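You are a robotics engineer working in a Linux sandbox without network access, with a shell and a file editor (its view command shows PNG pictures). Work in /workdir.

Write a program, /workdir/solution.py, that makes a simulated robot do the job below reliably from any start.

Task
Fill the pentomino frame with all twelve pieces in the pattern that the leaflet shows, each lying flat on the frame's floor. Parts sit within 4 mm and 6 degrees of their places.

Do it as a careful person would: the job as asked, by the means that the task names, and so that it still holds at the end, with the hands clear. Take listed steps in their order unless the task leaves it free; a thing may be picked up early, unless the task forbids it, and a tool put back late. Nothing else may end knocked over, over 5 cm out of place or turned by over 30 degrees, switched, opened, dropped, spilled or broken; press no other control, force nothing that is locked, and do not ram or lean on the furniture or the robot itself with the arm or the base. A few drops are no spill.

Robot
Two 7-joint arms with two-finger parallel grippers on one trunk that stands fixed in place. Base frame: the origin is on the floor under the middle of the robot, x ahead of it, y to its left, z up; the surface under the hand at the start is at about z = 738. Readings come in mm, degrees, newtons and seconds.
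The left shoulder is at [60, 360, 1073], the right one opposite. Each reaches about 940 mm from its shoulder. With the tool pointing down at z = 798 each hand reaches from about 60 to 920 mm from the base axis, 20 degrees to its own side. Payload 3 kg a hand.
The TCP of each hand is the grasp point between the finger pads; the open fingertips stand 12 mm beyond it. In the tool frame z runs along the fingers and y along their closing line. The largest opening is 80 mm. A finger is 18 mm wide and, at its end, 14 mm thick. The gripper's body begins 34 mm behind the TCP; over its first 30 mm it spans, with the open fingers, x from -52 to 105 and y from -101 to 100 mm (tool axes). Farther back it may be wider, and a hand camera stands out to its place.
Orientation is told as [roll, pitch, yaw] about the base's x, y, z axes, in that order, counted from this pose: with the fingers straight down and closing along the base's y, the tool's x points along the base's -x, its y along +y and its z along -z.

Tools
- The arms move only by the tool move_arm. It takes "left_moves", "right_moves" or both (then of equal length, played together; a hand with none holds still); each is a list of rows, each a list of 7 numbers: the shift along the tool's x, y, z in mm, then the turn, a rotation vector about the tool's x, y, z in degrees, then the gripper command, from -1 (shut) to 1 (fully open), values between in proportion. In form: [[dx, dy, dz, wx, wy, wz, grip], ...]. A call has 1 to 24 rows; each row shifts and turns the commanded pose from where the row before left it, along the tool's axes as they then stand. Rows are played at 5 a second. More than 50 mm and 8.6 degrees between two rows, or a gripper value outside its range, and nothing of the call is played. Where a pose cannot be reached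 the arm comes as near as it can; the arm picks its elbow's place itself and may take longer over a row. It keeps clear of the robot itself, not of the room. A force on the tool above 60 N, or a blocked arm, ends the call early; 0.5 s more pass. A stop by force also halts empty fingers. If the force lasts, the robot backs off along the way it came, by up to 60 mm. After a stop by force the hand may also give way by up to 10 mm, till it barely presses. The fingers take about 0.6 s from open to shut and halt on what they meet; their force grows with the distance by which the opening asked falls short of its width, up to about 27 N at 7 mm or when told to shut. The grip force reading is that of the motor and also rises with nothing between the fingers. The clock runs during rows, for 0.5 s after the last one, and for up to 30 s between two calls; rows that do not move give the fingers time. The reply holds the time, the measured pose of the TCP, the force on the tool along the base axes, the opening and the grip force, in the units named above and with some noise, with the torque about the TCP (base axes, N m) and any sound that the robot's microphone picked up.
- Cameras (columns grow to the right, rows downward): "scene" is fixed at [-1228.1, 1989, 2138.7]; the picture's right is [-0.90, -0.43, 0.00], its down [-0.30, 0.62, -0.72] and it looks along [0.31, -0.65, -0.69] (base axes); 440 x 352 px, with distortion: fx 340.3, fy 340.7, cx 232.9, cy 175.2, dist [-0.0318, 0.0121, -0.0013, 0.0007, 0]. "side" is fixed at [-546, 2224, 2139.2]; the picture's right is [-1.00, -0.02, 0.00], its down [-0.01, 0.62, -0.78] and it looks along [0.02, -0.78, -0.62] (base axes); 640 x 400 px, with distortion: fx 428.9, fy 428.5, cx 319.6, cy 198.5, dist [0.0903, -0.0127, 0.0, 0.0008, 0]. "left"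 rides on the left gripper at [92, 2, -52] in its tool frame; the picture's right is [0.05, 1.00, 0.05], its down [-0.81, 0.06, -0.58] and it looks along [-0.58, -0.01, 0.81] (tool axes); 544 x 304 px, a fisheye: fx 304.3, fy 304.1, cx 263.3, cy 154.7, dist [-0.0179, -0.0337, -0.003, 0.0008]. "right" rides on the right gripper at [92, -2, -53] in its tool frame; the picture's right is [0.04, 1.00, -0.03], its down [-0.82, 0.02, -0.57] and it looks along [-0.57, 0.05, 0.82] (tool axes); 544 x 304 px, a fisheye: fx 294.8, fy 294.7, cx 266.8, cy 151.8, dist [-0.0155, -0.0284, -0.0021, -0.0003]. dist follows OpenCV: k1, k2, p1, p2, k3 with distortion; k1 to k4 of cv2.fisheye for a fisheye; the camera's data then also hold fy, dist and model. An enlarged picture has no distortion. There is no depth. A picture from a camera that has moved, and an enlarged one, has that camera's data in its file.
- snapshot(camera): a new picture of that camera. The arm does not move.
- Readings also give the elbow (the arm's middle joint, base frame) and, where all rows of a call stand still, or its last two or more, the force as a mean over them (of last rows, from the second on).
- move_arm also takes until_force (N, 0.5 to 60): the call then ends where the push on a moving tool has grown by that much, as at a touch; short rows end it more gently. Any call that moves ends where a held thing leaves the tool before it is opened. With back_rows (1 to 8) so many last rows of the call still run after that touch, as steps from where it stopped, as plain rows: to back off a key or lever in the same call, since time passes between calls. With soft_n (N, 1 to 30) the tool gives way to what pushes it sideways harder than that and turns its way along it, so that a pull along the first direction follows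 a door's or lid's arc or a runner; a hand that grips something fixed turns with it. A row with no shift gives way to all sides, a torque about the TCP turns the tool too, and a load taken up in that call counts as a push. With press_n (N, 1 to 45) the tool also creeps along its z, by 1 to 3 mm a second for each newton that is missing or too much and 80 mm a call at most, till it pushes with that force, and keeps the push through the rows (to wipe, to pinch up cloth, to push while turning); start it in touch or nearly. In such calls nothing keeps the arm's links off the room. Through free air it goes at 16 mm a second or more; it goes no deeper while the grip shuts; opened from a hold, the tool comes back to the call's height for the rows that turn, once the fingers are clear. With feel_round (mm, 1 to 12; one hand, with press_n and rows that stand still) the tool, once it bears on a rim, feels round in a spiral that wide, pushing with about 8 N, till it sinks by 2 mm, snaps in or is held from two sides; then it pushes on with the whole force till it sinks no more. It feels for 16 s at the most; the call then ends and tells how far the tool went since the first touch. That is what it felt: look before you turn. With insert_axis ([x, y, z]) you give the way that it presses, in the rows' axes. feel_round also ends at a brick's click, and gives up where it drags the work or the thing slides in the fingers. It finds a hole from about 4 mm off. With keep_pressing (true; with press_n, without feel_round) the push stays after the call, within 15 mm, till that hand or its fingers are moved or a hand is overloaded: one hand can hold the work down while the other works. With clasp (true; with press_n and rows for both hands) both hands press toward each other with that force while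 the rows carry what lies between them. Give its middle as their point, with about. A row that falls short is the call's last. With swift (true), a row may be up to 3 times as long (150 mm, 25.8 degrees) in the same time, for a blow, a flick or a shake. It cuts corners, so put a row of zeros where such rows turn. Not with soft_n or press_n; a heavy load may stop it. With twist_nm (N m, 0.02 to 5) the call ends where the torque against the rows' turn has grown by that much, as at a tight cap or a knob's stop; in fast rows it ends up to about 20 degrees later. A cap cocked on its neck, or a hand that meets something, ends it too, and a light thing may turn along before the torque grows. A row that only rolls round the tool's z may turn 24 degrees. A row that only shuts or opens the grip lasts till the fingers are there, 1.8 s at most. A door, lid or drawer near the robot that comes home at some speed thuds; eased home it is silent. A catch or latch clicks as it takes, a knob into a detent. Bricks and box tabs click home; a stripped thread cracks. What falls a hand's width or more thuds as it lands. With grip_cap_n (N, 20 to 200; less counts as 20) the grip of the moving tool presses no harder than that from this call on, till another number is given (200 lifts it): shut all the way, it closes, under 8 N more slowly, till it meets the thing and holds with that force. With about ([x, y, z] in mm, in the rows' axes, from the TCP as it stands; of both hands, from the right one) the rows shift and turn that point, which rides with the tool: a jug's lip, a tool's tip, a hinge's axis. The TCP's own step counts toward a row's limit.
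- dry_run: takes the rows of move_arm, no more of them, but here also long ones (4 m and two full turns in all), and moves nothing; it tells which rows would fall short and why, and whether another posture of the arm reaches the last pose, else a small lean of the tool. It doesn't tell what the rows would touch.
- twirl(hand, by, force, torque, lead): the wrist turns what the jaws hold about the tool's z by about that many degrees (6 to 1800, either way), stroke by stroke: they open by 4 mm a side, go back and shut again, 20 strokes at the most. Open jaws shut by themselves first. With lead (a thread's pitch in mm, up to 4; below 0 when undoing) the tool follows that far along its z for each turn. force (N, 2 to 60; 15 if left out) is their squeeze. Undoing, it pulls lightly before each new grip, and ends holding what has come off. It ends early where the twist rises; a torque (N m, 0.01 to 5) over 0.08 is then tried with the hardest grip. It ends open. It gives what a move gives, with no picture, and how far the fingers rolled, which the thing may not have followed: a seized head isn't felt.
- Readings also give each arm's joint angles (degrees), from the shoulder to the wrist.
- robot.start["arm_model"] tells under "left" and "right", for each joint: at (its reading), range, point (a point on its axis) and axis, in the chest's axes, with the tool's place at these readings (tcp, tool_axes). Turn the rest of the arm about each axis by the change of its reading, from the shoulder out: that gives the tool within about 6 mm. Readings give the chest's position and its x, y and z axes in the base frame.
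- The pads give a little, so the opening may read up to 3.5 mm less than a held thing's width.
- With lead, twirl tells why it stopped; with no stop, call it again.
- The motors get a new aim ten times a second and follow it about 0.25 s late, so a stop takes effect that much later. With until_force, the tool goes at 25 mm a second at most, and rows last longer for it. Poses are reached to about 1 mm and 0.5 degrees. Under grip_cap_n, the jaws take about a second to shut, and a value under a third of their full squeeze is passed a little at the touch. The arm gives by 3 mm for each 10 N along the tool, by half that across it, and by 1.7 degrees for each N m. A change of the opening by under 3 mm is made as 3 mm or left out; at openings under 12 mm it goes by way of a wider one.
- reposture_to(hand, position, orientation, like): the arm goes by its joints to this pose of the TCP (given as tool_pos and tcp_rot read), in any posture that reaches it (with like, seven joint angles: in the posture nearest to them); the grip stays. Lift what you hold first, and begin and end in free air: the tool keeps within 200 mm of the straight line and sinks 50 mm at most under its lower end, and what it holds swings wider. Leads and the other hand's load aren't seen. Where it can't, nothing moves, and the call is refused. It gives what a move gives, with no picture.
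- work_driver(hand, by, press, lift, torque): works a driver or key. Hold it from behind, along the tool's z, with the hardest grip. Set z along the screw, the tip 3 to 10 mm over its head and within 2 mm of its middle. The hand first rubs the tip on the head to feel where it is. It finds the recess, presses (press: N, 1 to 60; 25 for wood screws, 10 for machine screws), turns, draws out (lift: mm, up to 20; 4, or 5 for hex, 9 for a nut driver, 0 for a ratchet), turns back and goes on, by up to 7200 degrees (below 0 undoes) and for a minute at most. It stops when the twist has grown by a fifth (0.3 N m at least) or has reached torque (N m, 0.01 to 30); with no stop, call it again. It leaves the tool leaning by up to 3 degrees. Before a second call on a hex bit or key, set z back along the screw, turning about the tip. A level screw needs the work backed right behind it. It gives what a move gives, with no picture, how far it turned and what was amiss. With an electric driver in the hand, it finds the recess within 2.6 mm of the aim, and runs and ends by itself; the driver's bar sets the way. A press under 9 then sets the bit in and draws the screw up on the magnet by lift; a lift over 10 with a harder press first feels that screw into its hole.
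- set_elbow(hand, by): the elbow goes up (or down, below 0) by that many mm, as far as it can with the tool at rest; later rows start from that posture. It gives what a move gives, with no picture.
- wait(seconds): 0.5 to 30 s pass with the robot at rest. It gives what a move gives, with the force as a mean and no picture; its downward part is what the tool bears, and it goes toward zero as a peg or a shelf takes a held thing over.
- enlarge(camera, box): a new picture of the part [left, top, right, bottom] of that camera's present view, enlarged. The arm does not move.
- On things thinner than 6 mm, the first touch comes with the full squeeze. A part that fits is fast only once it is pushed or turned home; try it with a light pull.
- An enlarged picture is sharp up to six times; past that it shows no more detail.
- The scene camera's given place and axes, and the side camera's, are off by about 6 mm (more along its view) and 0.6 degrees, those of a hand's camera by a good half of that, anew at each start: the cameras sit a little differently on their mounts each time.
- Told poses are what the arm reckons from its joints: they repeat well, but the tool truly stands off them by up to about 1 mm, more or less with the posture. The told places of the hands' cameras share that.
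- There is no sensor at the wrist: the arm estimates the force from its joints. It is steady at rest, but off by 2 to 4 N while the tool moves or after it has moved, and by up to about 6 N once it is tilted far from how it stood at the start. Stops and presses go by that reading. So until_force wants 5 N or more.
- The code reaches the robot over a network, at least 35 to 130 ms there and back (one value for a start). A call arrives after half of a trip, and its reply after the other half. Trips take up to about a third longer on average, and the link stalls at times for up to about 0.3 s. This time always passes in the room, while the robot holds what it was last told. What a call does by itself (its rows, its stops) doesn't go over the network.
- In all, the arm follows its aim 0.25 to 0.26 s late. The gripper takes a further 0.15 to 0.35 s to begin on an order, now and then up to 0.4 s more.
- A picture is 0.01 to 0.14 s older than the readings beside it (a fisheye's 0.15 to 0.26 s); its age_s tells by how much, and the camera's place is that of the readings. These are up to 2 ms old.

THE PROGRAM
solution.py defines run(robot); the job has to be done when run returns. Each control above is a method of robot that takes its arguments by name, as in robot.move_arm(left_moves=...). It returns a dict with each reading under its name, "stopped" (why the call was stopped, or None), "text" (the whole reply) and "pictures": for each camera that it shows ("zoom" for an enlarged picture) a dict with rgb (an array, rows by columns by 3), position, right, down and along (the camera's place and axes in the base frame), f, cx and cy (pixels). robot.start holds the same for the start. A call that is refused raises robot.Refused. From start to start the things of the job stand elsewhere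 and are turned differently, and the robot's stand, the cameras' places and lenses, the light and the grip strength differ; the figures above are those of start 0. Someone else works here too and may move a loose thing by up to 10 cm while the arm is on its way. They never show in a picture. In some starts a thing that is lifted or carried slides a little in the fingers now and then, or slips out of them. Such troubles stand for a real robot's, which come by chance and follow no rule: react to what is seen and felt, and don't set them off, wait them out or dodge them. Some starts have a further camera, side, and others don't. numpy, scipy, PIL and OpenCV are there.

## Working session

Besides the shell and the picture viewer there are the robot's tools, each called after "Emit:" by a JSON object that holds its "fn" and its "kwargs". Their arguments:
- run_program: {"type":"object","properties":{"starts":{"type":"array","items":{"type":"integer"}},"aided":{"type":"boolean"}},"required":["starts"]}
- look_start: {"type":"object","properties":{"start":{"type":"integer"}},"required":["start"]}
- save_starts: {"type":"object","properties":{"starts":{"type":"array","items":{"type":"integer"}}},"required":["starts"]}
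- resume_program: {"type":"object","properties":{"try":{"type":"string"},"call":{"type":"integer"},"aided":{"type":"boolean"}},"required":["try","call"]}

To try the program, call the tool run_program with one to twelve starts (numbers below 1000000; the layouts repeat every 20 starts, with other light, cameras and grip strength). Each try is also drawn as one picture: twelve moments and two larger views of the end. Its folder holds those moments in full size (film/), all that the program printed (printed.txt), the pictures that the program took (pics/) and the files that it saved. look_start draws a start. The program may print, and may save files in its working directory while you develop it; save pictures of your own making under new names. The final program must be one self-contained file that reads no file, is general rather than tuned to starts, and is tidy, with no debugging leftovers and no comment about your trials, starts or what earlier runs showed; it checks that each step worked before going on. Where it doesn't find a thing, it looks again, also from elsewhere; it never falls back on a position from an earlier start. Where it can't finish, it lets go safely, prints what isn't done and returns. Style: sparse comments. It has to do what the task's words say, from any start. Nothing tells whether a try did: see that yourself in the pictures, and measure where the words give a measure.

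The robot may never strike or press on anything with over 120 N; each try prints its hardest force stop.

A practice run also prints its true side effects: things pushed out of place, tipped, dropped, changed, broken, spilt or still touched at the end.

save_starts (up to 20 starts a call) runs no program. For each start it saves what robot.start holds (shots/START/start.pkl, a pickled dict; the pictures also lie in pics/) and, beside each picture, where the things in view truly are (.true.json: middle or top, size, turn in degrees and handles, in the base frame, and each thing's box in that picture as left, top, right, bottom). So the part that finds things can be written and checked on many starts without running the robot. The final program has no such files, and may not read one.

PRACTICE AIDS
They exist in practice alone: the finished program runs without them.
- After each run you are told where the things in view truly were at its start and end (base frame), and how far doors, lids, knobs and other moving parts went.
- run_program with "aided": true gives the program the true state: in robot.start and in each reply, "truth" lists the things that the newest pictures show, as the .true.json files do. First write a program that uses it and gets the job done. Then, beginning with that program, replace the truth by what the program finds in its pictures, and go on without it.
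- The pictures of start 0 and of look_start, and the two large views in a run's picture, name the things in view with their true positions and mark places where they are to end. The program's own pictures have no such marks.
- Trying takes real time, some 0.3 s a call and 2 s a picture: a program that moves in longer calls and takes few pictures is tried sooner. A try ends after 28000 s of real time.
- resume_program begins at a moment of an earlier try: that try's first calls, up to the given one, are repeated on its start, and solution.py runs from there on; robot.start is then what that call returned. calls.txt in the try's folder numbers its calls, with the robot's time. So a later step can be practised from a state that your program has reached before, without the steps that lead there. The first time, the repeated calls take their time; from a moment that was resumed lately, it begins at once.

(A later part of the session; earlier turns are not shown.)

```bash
LEVEL = (5, 5, 0.02, 0.01, 0.01, 10)
CLOSE = (5, 3, 2, 1.2, 0.8, 0.6)


class Scene:
    """What is known of the table, and the arm movements for looking at it."""

    def __init__(self, robot):
        self.arms = [Arm(robot, "left"), Arm(robot, "right")]
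        self.size = ROUGH_CELL
        self.frame = self.frame_body = self.leaflet = None
        self.pieces = []
        self.held = None

    def at(self, x, y, z=0.0):
        return apply(self.frame, [x, y, z])

    def ahead(self):
        return yaw_of(self.frame) + 90

    def nearer_first(self, point):
        return sorted(self.arms, key=lambda arm: np.linalg.norm(point - arm.shoulder))

    def sheet(self):
        back = (BOARD_MIDDLE[1] + BOARD_HALF[1]) * self.size + LEAFLET_SET_BACK
        return self.frame @ pose(turn([LEAFLET_SLOPE, 0, 0]), [0, back, -BOARD_HEIGHT * self.size])

    def occluders(self, but=None):
        return [(self.frame, self.frame_body.boxes)] + [
            (p.place, p.body.boxes) for p in self.pieces if p is not but and p.place is not None]

    def solids(self, but=None):
        table = -BOARD_HEIGHT * self.size
        low, high = (BOARD_MIDDLE - BOARD_HALF) * self.size, (BOARD_MIDDLE + BOARD_HALF) * self.size
        stops = (PLAN_IN_CELLS / 2 + 0.45) * self.size
        fixed = [[[-2000, -2000, table - 200], [2000, 2000, table]], [[*low, table], [*high, 0]],
                 [[*-stops, 0], [*stops, 0.45 * self.size]]]
        left, right = self.leaflet or (-320, 320)
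        return [(self.frame, np.array(fixed)), (self.sheet(), np.array([[[left, 0, -150], [right, 305, 7.0]]])),
                *self.occluders(but)]

    def overhang(self, tool, width):
        """How far the hand reaches low over the table beside the board, where other things stand."""
        points = apply(inverse(self.frame) @ tool, hand_points(width))
        beyond = np.abs(points[:, 0]) - BOARD_HALF[0] * self.size - 30
        return max(0.0, np.minimum(beyond, 100 - points[:, 2]).max())

    def park(self, arm):
        goal = pose(tool_rotation(0), arm.shoulder + [350, 30 * arm.side, -10])
        if np.linalg.norm(arm.tool[:3, 3] - goal[:3, 3]) > 10:
            arm.move(*self.route(arm, goal))

    def route(self, arm, goal):
        """Goals that lead up, over everything and down; the hand turns only well inside the board."""
        if self.frame is None:
            return [goal]
        points = hand_points(FULL_OPENING)
        if self.held and self.held[0] is arm:
            _, piece, in_hand = self.held
            points = np.vstack([points, apply(in_hand, piece.body.corners)])
        tops = [apply(p.place, p.body.corners)[:, 2].max() for p in self.pieces if p.place is not None]
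        top = max([self.frame[2, 3] + (FLOOR + 1) * self.size, *tops]) + 12
        height = top - min((points @ t[2, :3]).min() for t in [arm.aim, *arm.way(arm.aim, goal, 1e3)])
        legs = []
        for tool in (arm.aim, goal):
            raised = shifted(tool, UP * max(0.0, height - tool[2, 3]))
            inside = np.clip(apply(inverse(self.frame), raised[:3, 3]), [-320, -1e3, -1e3], [320, 150, 1e3])
            legs.append([raised, pose(tool[:3, :3], self.at(*inside))])
        direct = arm.way(legs[0][0], legs[1][0], 20)
        allowed = max(self.overhang(leg[0], arm.width) for leg in legs) + 1
        solids = self.solids()
        if all(clearance(apply(t, points), solids) > 4 and self.overhang(t, arm.width) < allowed
               and arm.spare(t)[0] > 4 for t in direct):
            goals = [legs[0][0], legs[1][0], goal]
        else:
            goals = [*legs[0], *legs[1][::-1], goal]
        return [b for a, b in zip([arm.aim, *goals], goals) if not np.allclose(a, b, atol=1e-3)]

    def travel(self, arm, goal, **options):
        for other in self.arms:
            if other is not arm:
                self.park(other)
        arm.go(*self.route(arm, goal), **options)

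    def face(self, arm, point, distance, yaws, pitches, above_middle=6):
        """Points a camera at a place, in the first of the postures that is free and in reach."""
        solids = self.solids() if self.frame is not None else []
        for pitch, yaw in itertools.product(pitches, yaws):
            tool = arm.facing(point, distance, yaw, pitch, above_middle)
            if arm.reaches(tool, 12) and clearance(apply(tool, hand_points(FULL_OPENING)), solids) > 10:
                arm.opening = FULL_OPENING
                self.travel(arm, tool, rest=2)
                return True
        return False

    def view(self, arm, points=None):
        view = arm.view(points)
        tone = board_tone(view, self.frame, self.size)
        view.board = arm.board = arm.board if tone is None else tone
        return view

    def search_frame(self):
        for x, y in ((620, -40), (620, 40), (620, -220), (620, 220), (500, -60), (740, 60)):
            point = np.array([x, y, TABLE_HEIGHT])
            arm = self.nearer_first(point)[0]
            if self.face(arm, point, 420, [0], (10, 0, -10), 10):
                fit = find_frame(arm.view(), TABLE_HEIGHT, self.size)
                trace("frame", fit.support, fit.count, fit.place[:3, 3])  #DEV
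                if fit.support > 0.8 and fit.count > 150:
                    self.frame, self.frame_body = levelled(fit.place, fit.place[2, 3]), frame_body(self.size)
                    return
        raise Setback("the frame was not found")

    def measure_frame(self):
        """Looks at the frame from several sides and touches its floor, with each hand."""
        size, body = self.size, self.frame_body
        sightings, touches = [], []
        for arm in self.nearer_first(self.frame[:3, 3])[::-1]:
            for yaw, pitches, distance in ((0, (20, 10, 0), 300), (75, (0, -10), 215),
                                           (-120, (0, -10), 215), (-10, (0, -10), 190)):
                yaws = self.ahead() + arm.side * yaw * np.array([1, 0.75, 0.5])
                if self.face(arm, self.at(0, 0, size), distance, yaws, pitches, 8):
                    view = self.view(arm)
                    fit = fit_frame(view, body, shifted(self.frame, (self.frame[:3, 3] - view.eye) * (size / self.size - 1)))
                    trace("calib", arm.hand, fit.support, fit.count)  #DEV
                    if fit.support > 0.8:
                        sightings.append((arm.hand, view.told, inverse(view.camera) @ fit.place))
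                        self.adopt(*calibrate(sightings, touches, size))
            if sum(hand == arm.hand for hand, _, _ in sightings) < 3:
                raise Setback("the frame could not be measured")
            floor = pose(tool_rotation(self.ahead()), self.at(0, 0, FLOOR * self.size + FINGERTIP))
            arm.opening = 20.0
            self.travel(arm, shifted(floor, 14 * UP), rest=1)
            arm.move(shifted(floor, -8 * UP), step=2, until_force=7)
            trace("touch", arm.tool[2, 3] - floor[2, 3])  #DEV
            if abs(arm.tool[2, 3] - floor[2, 3]) < 6.5:
                touches.append(arm.tool[2, 3] - FINGERTIP)
            arm.go(shifted(floor, 50 * UP))
        self.adopt(*calibrate(sightings, touches, size))
        trace("size", self.size, self.frame[:3, 3], yaw_of(self.frame), np.array(touches) - self.at(0, 0, FLOOR * self.size)[2])  #DEV

    def adopt(self, corrections, frame, size):
        self.frame, self.size, self.frame_body = frame, size, frame_body(size)
        for arm in self.arms:
            arm.correction = corrections.get(arm.hand, arm.correction)

    def read_leaflet(self):
        sheet = self.sheet()
        middle = 0.0
        for attempt, (aside, distance) in enumerate(((0, 380), (0, 380), (0, 440), (110, 400), (-110, 400))):
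            point = apply(sheet, [middle + aside, 145, 0])
            arm = self.nearer_first(self.frame[:3, 3])[attempt == 2]
            if not self.face(arm, point, distance, [self.ahead()], (-25, -32, -40), 6):
                continue
            whole = arm.view(apply(sheet, box_points([middle + aside - 290, 0, 0], [middle + aside + 290, 280, 0], 300)))
            plan = find_plan(whole, sheet)
            if plan is None:
                continue
            middle = apply(inverse(sheet), plan[:3, 3])[0] - 2 * PANEL[0]
            pattern = read_pattern(arm.view(apply(plan, 1.2 * plan_body().corners)), plan)
            panels = apply(plan, box_points([-4.3 * PANEL[0], 0, 0], [0, 2.2 * PANEL[1], 0], 40))
            trace("plan", apply(inverse(sheet), plan[:3, 3]), pattern is not None, whole.shows(panels).mean())  #DEV
            if pattern and (whole.shows(panels).all() or attempt > 1):
                self.leaflet = (middle - 225, middle + 225)
                self.pieces = [Piece(name, pattern[name], printed, self.size)
                               for name, printed in read_steps(whole, plan, pattern).items()]
                trace("order", "".join(p.name for p in self.pieces))  #DEV
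                return
        raise Setback("the leaflet could not be read")

    def resting(self, views, piece, fit):
        """Prefers a pose flat on the board, the table or the frame's floor where that fits as well."""
        place = piece.nearest_twin(fit.place, yawed(yaw_of(fit.place)))
        eye, others = views[0].eye, self.occluders(piece)
        if angle_between(place[:3, 2], UP) < 45:
            for level in (0, -BOARD_HEIGHT, FLOOR):
                height = self.frame[2, 3] + (level + 0.5) * self.size
                slide = (height - place[2, 3]) / (place[2, 3] - eye[2])
                if abs(slide) < 0.045:
                    guess = levelled(shifted(place, slide * (place[:3, 3] - eye)), height)
                    flat = fit_piece(views, piece, guess, CLOSE[1:], (5, 5, 0.15, 0.01, 0.01, 10), others)
                    low = apply(flat.place, piece.centres) - 0.5 * self.size * UP
                    if flat.support > fit.support - 0.04 and abs(clearance(low, self.solids(piece))) < 1.5:
                        return flat
        return Fit(place, fit.support, fit.count)

    def charts_from_above(self, spots, yaw=0.0, distance=430):
        charts = []
        for x, y in spots:
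            point = self.at(x, y, self.size)
            arm = self.nearer_first(point)[0]
            if self.face(arm, point, distance, [self.ahead() - arm.side * yaw], (10, 0, -10, -20), 10):
                half = distance * np.array([0.68, 0.64])
                charts.append(Chart(self.view(arm), pose(None, point), half[::-1], 2.5, self.seated_solids()))
        return charts

    def seated_solids(self):
        return [(p.place, p.body.boxes) for p in self.pieces if p.seat is not None]

    def find_on(self, charts, piece):
        if not charts:
            return False
        fit, view = find_piece(charts, piece, False, self.seated_solids())
        if fit.support < SURE:
            fit, view = max((fit, view), find_piece(charts, piece, True, self.seated_solids()),
                            key=lambda found: found[0].support)
        piece.place = self.resting([view], piece, fit).place if fit.support > LIKELY else None
        trace("found", piece.name, fit.support, told(self, piece, piece.place))  #DEV
        return piece.place is not None

    def survey(self):
        """Finds every piece that is not yet seated, looking again from elsewhere for missing ones."""
        wanted = [p for p in self.pieces if p.seat is None]
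        for piece in wanted:
            piece.place = None
        for spots, yaw, distance in (([(x, 10) for x in (-310, -100, 100, 310)], 0, 430),
                                     ([(x, y) for x in (-380, -130, 130, 380) for y in (-130, 140)], 30, 330)):
            charts = self.charts_from_above(spots, yaw, distance)
            wanted = [piece for piece in wanted if not self.find_on(charts, piece)]
            if not wanted:
                break

    def look_closely(self, arm, piece, yaw):
        """Measures a loose piece from near by. False if it is not where it was thought to be."""
        point = piece.place[:3, 3]
        outward = arm.easy_yaw(point) - arm.roll_middle
        if not any(self.face(arm, point, distance, (yaw, outward), (0, -12, -24), 3) for distance in (160, 210, 270)):
            return False
        view = self.view(arm, point + box_points([-62, -62, 0], [62, 62, 0], 200))
        others = self.occluders(piece)
        fit = fit_piece([view], piece, piece.place, CLOSE, others=others)
        for faces in (piece.faces()[:1], piece.faces()):
            if fit.support < SURE:
                again = pose_near(view, piece, point + UP * self.size / 2, faces, others)
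                fit = max(fit, fit_piece([view], piece, again.place, CLOSE, others=others), key=lambda f: f.support)
        fit = self.resting([view], piece, fit)
        trace("close", piece.name, arm.hand, fit.support, told(self, piece, fit.place))  #DEV
        if fit.support > LIKELY:
            piece.place = fit.place
        return fit.support > LIKELY

    def assembly(self):
        """The frame and the seated pieces as one body."""
        parts = [(np.eye(4), self.frame_body)] + [(p.seat, p.body) for p in self.pieces if p.seat is not None]
        boxes = [apply(t, b.boxes.mean(1))[:, None] + b.boxes - b.boxes.mean(1)[:, None] for t, b in parts]
        return Body(np.vstack(boxes), np.vstack([apply(t, b.points) for t, b in parts]),
                    np.vstack([b.first @ t[:3, :3].T for t, b in parts]),
                    np.vstack([b.second @ t[:3, :3].T for t, b in parts]),
                    np.vstack([np.full((len(b.points), 1), b.bevel) for _, b in parts]),
                    np.concatenate([b.trust for _, b in parts]))

    def frame_views(self, arm, yaw=0.0, pitches=(15, 8, 0, -10)):
        """Pictures of both halves of the frame, with the cameras' poses corrected by its walls."""
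        if not self.face(arm, self.at(0, 0, 1.4 * self.size), 205, [self.ahead() + yaw], pitches):
            raise Setback("the frame cannot be looked at")
        x, y = PLAN_IN_CELLS / 2 * self.size
        views = [self.view(arm, apply(self.frame, box_points([a, -y, self.size], [a + x, y, 1.6 * self.size], 300)))
                 for a in (-x, 0)]
        fit = fit_edges(views, self.frame_body, self.frame, (3, 2, 1, 0.7), (2, 2, 1, 0.1, 0.1, 1), self.seated_solids())
        if fit.support < 0.5:
            raise Setback("the frame is not where it was")
        for view in views:
            view.camera = self.frame @ inverse(fit.place) @ view.camera
        trace("reg", fit.support, offset(inverse(self.frame) @ fit.place))  #DEV
        return views

    def inspect(self, views):
        """Measures the pieces in the frame; those that are not seated count as loose again."""
        for piece in self.pieces:
            if piece.seat is None:
                continue
            others = self.occluders(piece)
            fit = max((fit_piece(views, piece, piece.place, reaches, LEVEL, others)
                       for reaches in ((1.2, 0.8, 0.5), (3, 2, 1.2, 0.8, 0.5))), key=lambda f: f.support)
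            seat = inverse(self.frame) @ fit.place
            off = inverse(piece.home) @ seat
            trace("  seat", piece.name, fit.support, offset(off)[[0, 1, 5]], quiet=np.abs(offset(inverse(piece.seat) @ seat)).max() < .15 and fit.support > .75)  #DEV
            piece.place, piece.seat = fit.place, seat
            if fit.support < 0.55 or np.linalg.norm(off[:2, 3]) > 2.5 or abs(yaw_of(off)) > 3:
                piece.seat = None

E
cat > src/j_job.py <<'E'

class Job(Scene):
    """Moves the pieces."""

    def opening_for(self, tool, grasp, solids):
        """The widest opening that fits between the neighbours, and the room that it leaves."""
        for extra in (16, 11, 7):
            opening = min(grasp.width + extra, FULL_OPENING)
            room = clearance(apply(tool, np.vstack([hand_points(opening), finger_points(grasp.width)])), solids)
            if room > 2:
                break
        return opening, room

    def pick_cost(self, arm, tool, grasp, solids):
        if lean_of(tool) > 66 or not arm.reaches(tool):
            return np.inf
        opening, room = self.opening_for(tool, grasp, solids)
        if room < 2:
            return np.inf
        return (grasp.off_centre + 3 * max(0, 7 - room) + 2 * (grasp.width + 16 - opening)
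                + 2 * self.overhang(tool, opening) + max(0, 25 - arm.spare(tool)[0]) + 0.3 * lean_of(tool))

    def direct_plan(self, piece, place):
        """The best (cost, arm, grasp) that takes a piece from place into the frame in one go."""
        solids, plans = self.solids(piece), []
        for grasp, arm in itertools.product(grasps_of(piece, place, PINCH_DEPTH), self.arms):
            ends = [self.frame @ piece.home @ twin @ grasp.on_piece for twin in piece.symmetries]
            spares = [arm.spare(end)[0] for end in ends if lean_of(end) < 1 and arm.reaches(end, 20)]
            if spares:
                cost = self.pick_cost(arm, place @ grasp.on_piece, grasp, solids) + 0.5 * max(0, 50 - max(spares))
                plans.append((cost, arm, grasp))
        return min((plan for plan in plans if plan[0] < 100), key=lambda plan: plan[0], default=None)

    def free_spots(self, piece):
        """Places on the board with room for a piece, those handy for both arms first."""
        low, high = (BOARD_MIDDLE - BOARD_HALF + 2) * self.size, (BOARD_MIDDLE + BOARD_HALF - 3) * self.size
        spots = apply(self.frame, box_points([*low, self.size / 2], [*high, self.size / 2], 20))
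        room = np.array([clearance(spot[None], self.occluders(piece), 70) for spot in spots])
        far = np.max([np.linalg.norm((spots - arm.shoulder)[:, :2], axis=1) for arm in self.arms], axis=0)
        return [spots[k] for k in np.argsort(np.maximum(far, 720) - 3 * room) if room[k] > 36]

    def stopovers(self, arm, piece, grasp, faces):
        """Poses on the board at which an arm can lay down a piece that it holds so."""
        solids, neighbours = self.solids(piece), self.occluders(piece)
        turns = [yawed(self.ahead() + yaw) @ face for face in faces for yaw in range(0, 360, 30)]
        turns.sort(key=lambda r: abs(wrapped(lean_and_yaw(pose(r) @ grasp.on_piece)[1] - self.ahead())))
        for spot, rotation in itertools.product(self.free_spots(piece), turns):
            place = pose(rotation, [*spot[:2], self.frame[2, 3] - (piece.body.corners @ rotation[2]).min()])
            tool = place @ grasp.on_piece
            corners = apply(place, piece.body.corners)
            on_board = np.abs(apply(inverse(self.frame), corners)[:, :2] / self.size - BOARD_MIDDLE) < BOARD_HALF
            if (on_board.all() and arm.reaches(tool, 12) and clearance(corners, neighbours, 20) > 16
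                    and clearance(apply(tool, hand_points(grasp.width + 12)), solids) > 2
                    and not self.overhang(tool, grasp.width)):
                yield place

    def next_faces(self, piece, grasp):
        """Rotations, proper side up, in which the piece can be laid down from this grasp."""
        faces = [twin[:3, :3] for twin in piece.symmetries]
        return [face for face in faces if lean_of(pose(face) @ grasp.on_piece) < 50][:1]

    def stopover_plan(self, piece):
        solids = self.solids(piece)
        grasps = grasps_of(piece, piece.place, FIRM_DEPTH, (0, -10, 10, -20, 20, -32, 32, -45, 45))
        plans = [(self.pick_cost(arm, piece.place @ grasp.on_piece, grasp, solids), arm, grasp)
                 for grasp in grasps for arm in self.arms]
        for cost, arm, grasp in sorted(plans, key=lambda plan: plan[0]):
            if np.isfinite(cost) and next(self.stopovers(arm, piece, grasp, self.next_faces(piece, grasp)), None) is not None:
                return cost, arm, grasp
        return None

    def plan(self, piece):
        direct = self.direct_plan(piece, piece.place)
        _, arm, grasp = direct or self.stopover_plan(piece) or (0, self.nearer_first(piece.place[:3, 3])[0], None)
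        return arm, grasp, direct is not None

    def pick(self, arm, piece, grasp):
        tool = piece.place @ grasp.on_piece
        arm.opening, _ = self.opening_for(tool, grasp, self.solids(piece))
        self.travel(arm, tool @ pose(None, [0, 0, -22]), rest=1)
        if abs(arm.width - arm.opening) > 2:
            arm.set_fingers(arm.opening)
        arm.go(tool, step=5, until_force=10)
        arm.set_fingers(0)
        trace("pick", piece.name, arm.hand, arm.width - grasp.width, offset(inverse(tool) @ arm.tool), "lean", lean_of(tool))  #DEV
        if not -4 < arm.width - grasp.width < 1.5:
            raise Setback("the fingers did not close on the piece")
        in_hand = inverse(grasp.on_piece)
        in_hand[[0, 2], 3] = (inverse(arm.tool) @ piece.place)[[0, 2], 3]
        self.held = (arm, piece, in_hand)
        piece.place = None
        arm.go(shifted(arm.aim, 25 * UP), step=13)

    def measure_held(self, view, grasp, others=()):
        """Measures how the piece sits in the fingers, in which it may have slid or swung."""
        arm, piece, in_hand = self.held
        if abs(arm.width - grasp.width) > 4:
            raise Setback("the piece slipped out of the fingers")
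        guess = view.tool @ in_hand

        def fitted(start, swing):
            freedom = np.r_[5, 5, 5, np.abs(in_hand[:3, :3].T).round() @ [0.15, swing, 0.6]]
            return fit_piece([view], piece, start, (3, 2, 1.2, 0.7, 0.5), freedom, others)

        fit, swung = fitted(guess, 0.12), fitted(guess, 10)
        if swung.support < SURE:
            for x, z, swing in itertools.product((0, -6, 6), (0, 4), (0, -10, 10, -22, 22)):
                slid = pose(None, [x, 0, z + 8]) @ pose(turn([0, swing, 0])) @ pose(None, [0, 0, -8])
                swung = max(swung, fitted(view.tool @ slid @ in_hand, 10), key=lambda f: f.support)
        if swung.support > fit.support + 0.05 or np.linalg.norm(turn_of(inverse(guess) @ swung.place)) > 2:
            fit = swung
        trace("held", fit.support, fit.count, offset(inverse(view.tool) @ fit.place @ inverse(in_hand)), "swing", offset(inverse(view.tool) @ swung.place @ inverse(in_hand))[4])  #DEV
        if fit.support < 0.5:
            raise Setback("the piece is not seen in the fingers")
        self.held = (arm, piece, inverse(view.tool) @ fit.place)
        return self.held[2]

    def held_view(self):
        arm, piece, in_hand = self.held
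        return self.view(arm, apply(arm.tool @ in_hand, 1.15 * piece.body.corners))

    def let_go(self, arm, extra):
        arm.set_fingers(arm.width + extra)
        if self.held:
            _, piece, in_hand = self.held
            piece.place, self.held = arm.tool @ in_hand, None
        arm.move(arm.aim @ pose(None, [0, 0, -24]), step=12)

    def lay_down(self, grasp):
        """Lays the held piece on the board, if possible where an arm can take it straight home."""
        arm, piece, in_hand = self.held
        grasp = Grasp(inverse(in_hand), grasp.width, 0)
        places = list(itertools.islice(self.stopovers(arm, piece, grasp, self.next_faces(piece, grasp)), 150))
        if not places:
            raise Setback("there is no room to lay the piece down")
        place = next((p for p in places if self.direct_plan(piece, p)), places[0])
        tool = place @ grasp.on_piece
        self.travel(arm, shifted(tool, 25 * UP), step=35)
        arm.move(shifted(tool, -0.5 * UP), step=4, until_force=8)
        self.let_go(arm, 10)

    def insert(self, grasp):
        arm, piece, in_hand = self.held
        twin = max((s for s in piece.symmetries if lean_of(self.frame @ s @ grasp.on_piece) < 1),
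                   key=lambda s: min(arm.spare(self.frame @ piece.home @ s @ grasp.on_piece)))
        in_hand = in_hand @ inverse(twin)
        self.held = (arm, piece, in_hand)
        walls = [(np.eye(4), self.frame_body.boxes[1:])]
        solids = walls + [(p.seat, p.body.boxes) for p in self.pieces if p.seat is not None]
        entry = roomiest(piece, solids, 0.03)
        room = side_gaps(piece, entry, solids).min()
        trace("entry", offset(inverse(piece.home) @ entry)[[0, 1, 5]], "room", room, "yaw", lean_and_yaw(self.frame @ inverse(in_hand))[1], "w", grasp.width)  #DEV
        frame, assembly, views = self.frame, self.assembly(), []

        def tool_for(seat, height):
            return shifted(frame @ seat, height * UP) @ inverse(in_hand)

        for height in (self.size + 55, self.size + 9):
            self.travel(arm, tool_for(entry, height), step=35, rest=2)
            views.append(self.view(arm))
            in_hand = self.measure_held(self.held_view(), grasp)
            views[-1].carried = [(views[-1].tool @ in_hand, piece.body.boxes + [[-1.5], [1.5]])]
            fit = fit_edges(views, assembly, frame, (2, 1.2, 0.7, 0.5), (0.5, 0.5, 0.3, 0.03, 0.03, 0.2))
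            trace("hover", fit.support, fit.count, offset(inverse(self.frame @ entry) @ fit.place @ entry))  #DEV
            if fit.support < 0.5:
                raise Setback("the frame does not look as it did")
            frame = fit.place
        depth = FINGERTIP - apply(in_hand, [*inverse(in_hand)[:2, 3], self.size / 2])[2]
        if lean_of(tool_for(entry, 0)) > 6 or depth > PINCH_DEPTH + 2:
            return self.lay_down(grasp)

        # The arm ignores very small steps, so each correction is a fresh approach from above.
        trim = np.eye(4)
        for attempt in range(8):
            arm.go(tool_for(entry @ trim, self.size + 6), tool_for(entry @ trim, self.size + 1.2), step=3)
            now = levelled(inverse(frame) @ arm.tool @ in_hand, entry[2, 3])
            gap = side_gaps(piece, now, solids).min()
            if gap > min(0.7, room - 0.2 - 0.03 * attempt):
                break
            off = inverse(now) @ entry
            trim = trim @ pose(yawed(0.7 * yaw_of(off)), 0.6 * off[:3, 3])
        trace("approach", attempt, gap, offset(inverse(entry) @ now)[[0, 1, 5]], "depth", depth)  #DEV

        fingers = apply(tool_for(piece.home, 0), np.vstack([finger_points(grasp.width + e) for e in (0, 7)]))
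        lowest = 0.4 if clearance(fingers, self.seated_solids()) > 1 else depth + 1.2
        stopped = arm.move(tool_for(entry @ trim, max(lowest, 5)), step=3, until_force=8)
        trace("down", stopped, offset(inverse(frame @ piece.home) @ arm.tool @ in_hand))  #DEV
        height = (inverse(frame @ entry) @ arm.tool @ in_hand)[2, 3]
        if height > (WALL_TOP - FLOOR) * self.size - 0.7:
            raise Setback("the piece did not go in")
        stopped = arm.move(tool_for(piece.home @ trim, lowest), step=1.5, rest=1, until_force=10)
        trace("home", stopped, offset(inverse(frame @ piece.home) @ arm.tool @ in_hand))  #DEV
        moved = inverse(in_hand) @ self.measure_held(self.held_view(), grasp, self.occluders())
        if np.linalg.norm(turn_of(moved)) > 6:
            raise Setback("the piece caught on an edge")
        self.let_go(arm, 6)
        piece.seat = levelled(inverse(frame) @ piece.place, piece.home[2, 3])
        piece.place = self.frame @ piece.seat
        self.inspect(self.frame_views(arm))

    def advance(self, piece):
        """Takes a piece one step on: into the frame if possible, else to a better place."""
        if piece.place is None:
            self.survey()
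            if piece.place is None:
                raise Setback("it was not found")
        arm, grasp, direct = self.plan(piece)
        yaw = lean_and_yaw(piece.place @ grasp.on_piece)[1] if grasp else self.ahead()
        if not self.look_closely(arm, piece, yaw):
            piece.place = None
            raise Setback("it is not where it was seen")
        arm, grasp, direct = self.plan(piece)
        if grasp is None:
            raise Setback("it cannot be gripped where it lies")
        self.pick(arm, piece, grasp)
        if direct:
            self.insert(grasp)
        else:
            self.lay_down(grasp)

    def recover(self):
        for arm in self.arms:
            if self.held and self.held[0] is arm and arm.width > 10:
                arm.move(shifted(arm.aim, 25 * UP), step=8)
                self.lay_down(Grasp(None, arm.width, 0))
            elif arm.opening == 0:
                self.held = None
                self.let_go(arm, 10)

    def fill(self):
        tries = {piece: 0 for piece in self.pieces}
        while True:
            waiting = [p for p in self.pieces if p.seat is None and tries[p] < 4]
            if not waiting:
                break
            piece = waiting[0]
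            tries[piece] += 1
            try:
                self.advance(piece)
            except Setback as setback:
                print(f"Piece {piece.name}: {setback}")
                self.recover()


def run(robot):
    job = Job(robot)
    job.search_frame()
    job.measure_frame()
    job.read_leaflet()
    job.survey()
    job.fill()
    for arm in job.arms:
        job.park(arm)
    print("Not seated:", [p.name for p in job.pieces if p.seat is None])
E
cat > src/z_dev.py <<'E'


import pickle, time, builtins, traceback
_COL = dict(L='brown', N='orange', U='blue', X='yellow', F='pink', T='teal', Z='green', P='beige', V='purple', W='red', I='black', Y='cream')
_S = dict(n=0, log=None, truth={}, t=0)
def _fmt(x):
    if isinstance(x, np.ndarray): return '[' + ' '.join('%.2f' % v for v in x.ravel()) + ']'
    if isinstance(x, (float, np.floating)): return '%.2f' % x
    return str(x)
def trace(*a, quiet=False):
    if not quiet: builtins.print(_S['n'], *map(_fmt, a), file=_S['log'], flush=True)
def print(*a):
    trace('!!', *a); builtins.print(*[str(x)[:110] for x in a])
def offset(t): return np.r_[t[:3, 3], turn_of(t)]
def told(job, pc, X):
    if X is None: return None
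    c = np.array(pc.cells, float); off = np.r_[(c.min(0) + c.max(0)) / 2 - c.mean(0), 0] * pc.size
    return '(%.0f %.0f %.0f) yaw %.0f tilt %.0f' % (*apply(X, off), yaw_of(X), angle_between(X[:3, 2], UP))
class _Rec:
    def __init__(s, robot):
        s.r = robot; s.start = robot.start; s.Refused = robot.Refused; s.calls = []
    def __getattr__(s, name):
        def f(**k):
            _S['n'] += 1
            r = getattr(s.r, name)(**k); s.calls.append((name, k, r))
            _S['t'] = r.get('t', _S['t'])
            odd = [l for l in r['text'].split('\n') if not l.startswith(('left_', 'right_', 'chest', 't:')) and 'joints allow' not in l and 'times; it has' not in l]
            if odd: trace('   >', ' | '.join(odd)[:170])
            return r
        return f
_run = run
def run(robot):
    _S['log'] = open('log.txt', 'w'); rec = _Rec(robot); t = time.time(); c = time.process_time()
    try:
        globals().get('_test', _run)(rec)
    except Exception:
        trace('CRASH', traceback.format_exc()); raise
    finally:
        trace('end: real', time.time() - t, 'cpu', time.process_time() - c, 'sim', _S['t'])
        pickle.dump((robot.start, rec.calls), open('rec.pkl', 'wb'))
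E
cat > build.py <<'E'
import glob,sys,re
final='final' in sys.argv
s=''.join(open(f).read() for f in sorted(glob.glob('/workdir/src/[a-y]_*.py')))
if final: s=''.join(l for l in s.splitlines(True) if '#DEV' not in l)
else:
    s+=open('/workdir/src/z_dev.py').read()
    for a in sys.argv[1:]: s+='\n'+open(a).read()
open('/workdir/solution.py','w').write(s); compile(s,'s','exec')
E
cd dev; python3 - <<'E'
from ed import *
sub('d_','def calibrate(sightings, size):','def calibrate(sightings, touches, size):')
sub('d_','''for that size).
''','''for that size).
    A touch is a height at which the fingertips met the frame's floor.
''')
sub('d_','''        result = [(x[5:].reshape(-1, 6) / [4, 4, 4, 0.6, 0.6, 0.6]).ravel()]
''','''        result = [(x[5:].reshape(-1, 6) / [4, 4, 4, 0.6, 0.6, 0.6]).ravel(), [(x[4] - 1) / 0.03],
                  (np.array(touches) - x[2] - FLOOR * size * x[4]) / 0.15]
''')
sub('c_','        self.board = None','        self.carried = []\n        self.board = None')
sub('c_','((self.tool, self.fingers), *others)','((self.tool, self.fingers), *self.carried, *others)')
between('f_','    shown = views[0].shows','    usual =','''    patch = box_points([-1.5, -1.5, 0], [1.5, 1.5, 0], 1)
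    shades = np.vstack([tones(view.colours(view.project(spots[:, None] + patch)).mean(1))
                        [view.shows(spots, [(fit.place, piece.body.boxes), *others])] for view in views])
    if len(shades) < 3 or fit.count < 8:
        return Fit(fit.place)
''')
between('f_','    best = Fit(None)','def board_tone','''    best = (Fit(None), None)
    for _, point, guess, view in spots[:3]:
        fit = fit_piece([view], piece, guess, (4, 3, 2, 1.2, 0.8), others=others)
        if fit.support < SURE + 0.05:
            fit = max(fit, pose_near(view, piece, point, faces, others), key=lambda f: f.support)
        best = max(best, (fit, view), key=lambda found: found[0].support)
        if fit.support > SURE:
            break
    return best


''')
sub('f_','"""The best fit of a piece anywhere on the charts."""','"""The best fit of a piece anywhere on the charts, and the view that gave it."""')
E
cd ..; python3 build.py; cat > dev/res.py <<'E'
import sys,glob,re
for d in sorted(glob.glob('/workdir/runs/%s_*'%sys.argv[1])):
    L=open(d+'/log.txt').read().splitlines()
    print('==',d.split('/')[-1],L[-1])
    for l in L:
        if re.search(sys.argv[2] if len(sys.argv)>2 else '!!|CRASH|Error',l): print('  ',l[:190])
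E
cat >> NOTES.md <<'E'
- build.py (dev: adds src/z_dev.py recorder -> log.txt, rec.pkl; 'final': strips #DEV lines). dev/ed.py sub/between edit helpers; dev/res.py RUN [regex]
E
```

```text
(no output)
```

Emit:
{"fn": "run_program", "kwargs": {"starts": [0]}}

```text
start 0: the program ran to its end; ended at 556 s after 396 calls; force stops 0; side effects: none; picture: runs/008_start0/film.png
truly, at the start (base frame, mm): blue pentomino middle [711.0, 38.0, 761.0], turned -130.0 degrees; yellow pentomino middle [754.0, -307.0, 761.0], turned 47.0 degrees; green pentomino middle [570.0, -213.0, 761.0], turned -164.0 degrees; red pentomino middle [580.0, -363.0, 758.0], turned 27.0 degrees; cream pentomino middle [556.0, 451.0, 761.0], turned -30.0 degrees; purple pentomino middle [688.0, -126.0, 761.0], turned 52.0 degrees; black pentomino middle [752.0, 171.0, 761.0], turned -128.0 degrees; pink pentomino middle [793.0, -107.0, 761.0], turned 95.0 degrees; orange pentomino middle [472.0, 310.0, 761.0], turned -104.0 degrees; teal pentomino middle [670.0, 221.0, 761.0], turned 87.0 degrees; brown pentomino middle [786.0, 247.0, 761.0], turned 121.0 degrees; beige pentomino middle [542.0, 332.0, 761.0], turned -33.0 degrees; pentomino frame middle [591.0, 54.0, 762.0], turned -84.0 degrees; orange t-shirt middle [579.0, 594.0, 786.0], its own corners (two of the hem, then the upper outer ends) [[522.0, 565.0, 744.0], [572.0, 607.0, 743.0], [680.0, 596.0, 743.0], [611.0, 542.0, 743.0]], the middle of its top edge [617.0, 586.0, 798.0], 15% lying open; pentomino board middle [662.0, 62.0, 749.0], turned -84.0 degrees; t-shirt box middle [586.0, 602.0, 767.0], turned -174.0 degrees
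truly, at the end (base frame, mm): blue pentomino middle [555.0, 127.0, 773.0], turned -84.0 degrees; yellow pentomino middle [558.0, 99.0, 773.0], turned -174.0 degrees; green pentomino middle [562.0, 61.0, 773.0], turned -85.0 degrees; red pentomino middle [565.0, 24.0, 773.0], turned -85.0 degrees; cream pentomino middle [559.0, -6.0, 773.0], turned -85.0 degrees; purple pentomino middle [586.0, 6.0, 773.0], turned -84.0 degrees; black pentomino middle [608.0, -30.0, 773.0], turned -84.0 degrees; pink pentomino middle [598.0, 84.0, 773.0], turned -84.0 degrees; orange pentomino middle [605.0, 113.0, 773.0], turned -84.0 degrees; teal pentomino middle [621.0, 48.0, 773.0], turned -84.0 degrees; brown pentomino middle [786.0, 247.0, 761.0], turned 121.0 degrees; beige pentomino middle [634.0, 12.0, 773.0], turned -85.0 degrees; orange t-shirt middle [580.0, 593.0, 784.0], its own corners (two of the hem, then the upper outer ends) [[522.0, 565.0, 744.0], [572.0, 607.0, 743.0], [680.0, 596.0, 743.0], [611.0, 542.0, 743.0]], the middle of its top edge [624.0, 586.0, 789.0], 15% lying open; t-shirt box middle [586.0, 602.0, 767.0], turned -174.0 degrees
Piece L: it cannot be gripped where it lies
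Piece L: it cannot be gripped where it lies
Piece L: it cannot be gripped where it lies
Piece L: it cannot be gripped where it lies
Piece U: the piece did not go in
Piece W: the piece did not go in
Not seated: ['L']
```

```bash
cd /workdir && ls && wc -l src/*.py && ls runs runs/008_start0
```

```text
build.py
dev
pics
runs
shots
solution.py
src
start0
   66 src/a_geom.py
  126 src/b_model.py
  132 src/c_vision.py
  105 src/d_find.py
  104 src/e_leaflet.py
  138 src/f_pieces.py
  159 src/g_arm.py
   71 src/h_grasp.py
  284 src/i_scene.py
  254 src/j_job.py
   40 src/z_dev.py
 1479 total
runs:
002_start0
002_start1
003_start112
003_start2
003_start23
003_start47
005_start0
006_start0
007_start101
007_start202
007_start304
007_start407
007_start512
007_start614
007_start717
007_start819
008_start0

runs/008_start0:
calls.txt
film
film.png
log.txt
pics
printed.txt
rec.pkl
solution.py
```

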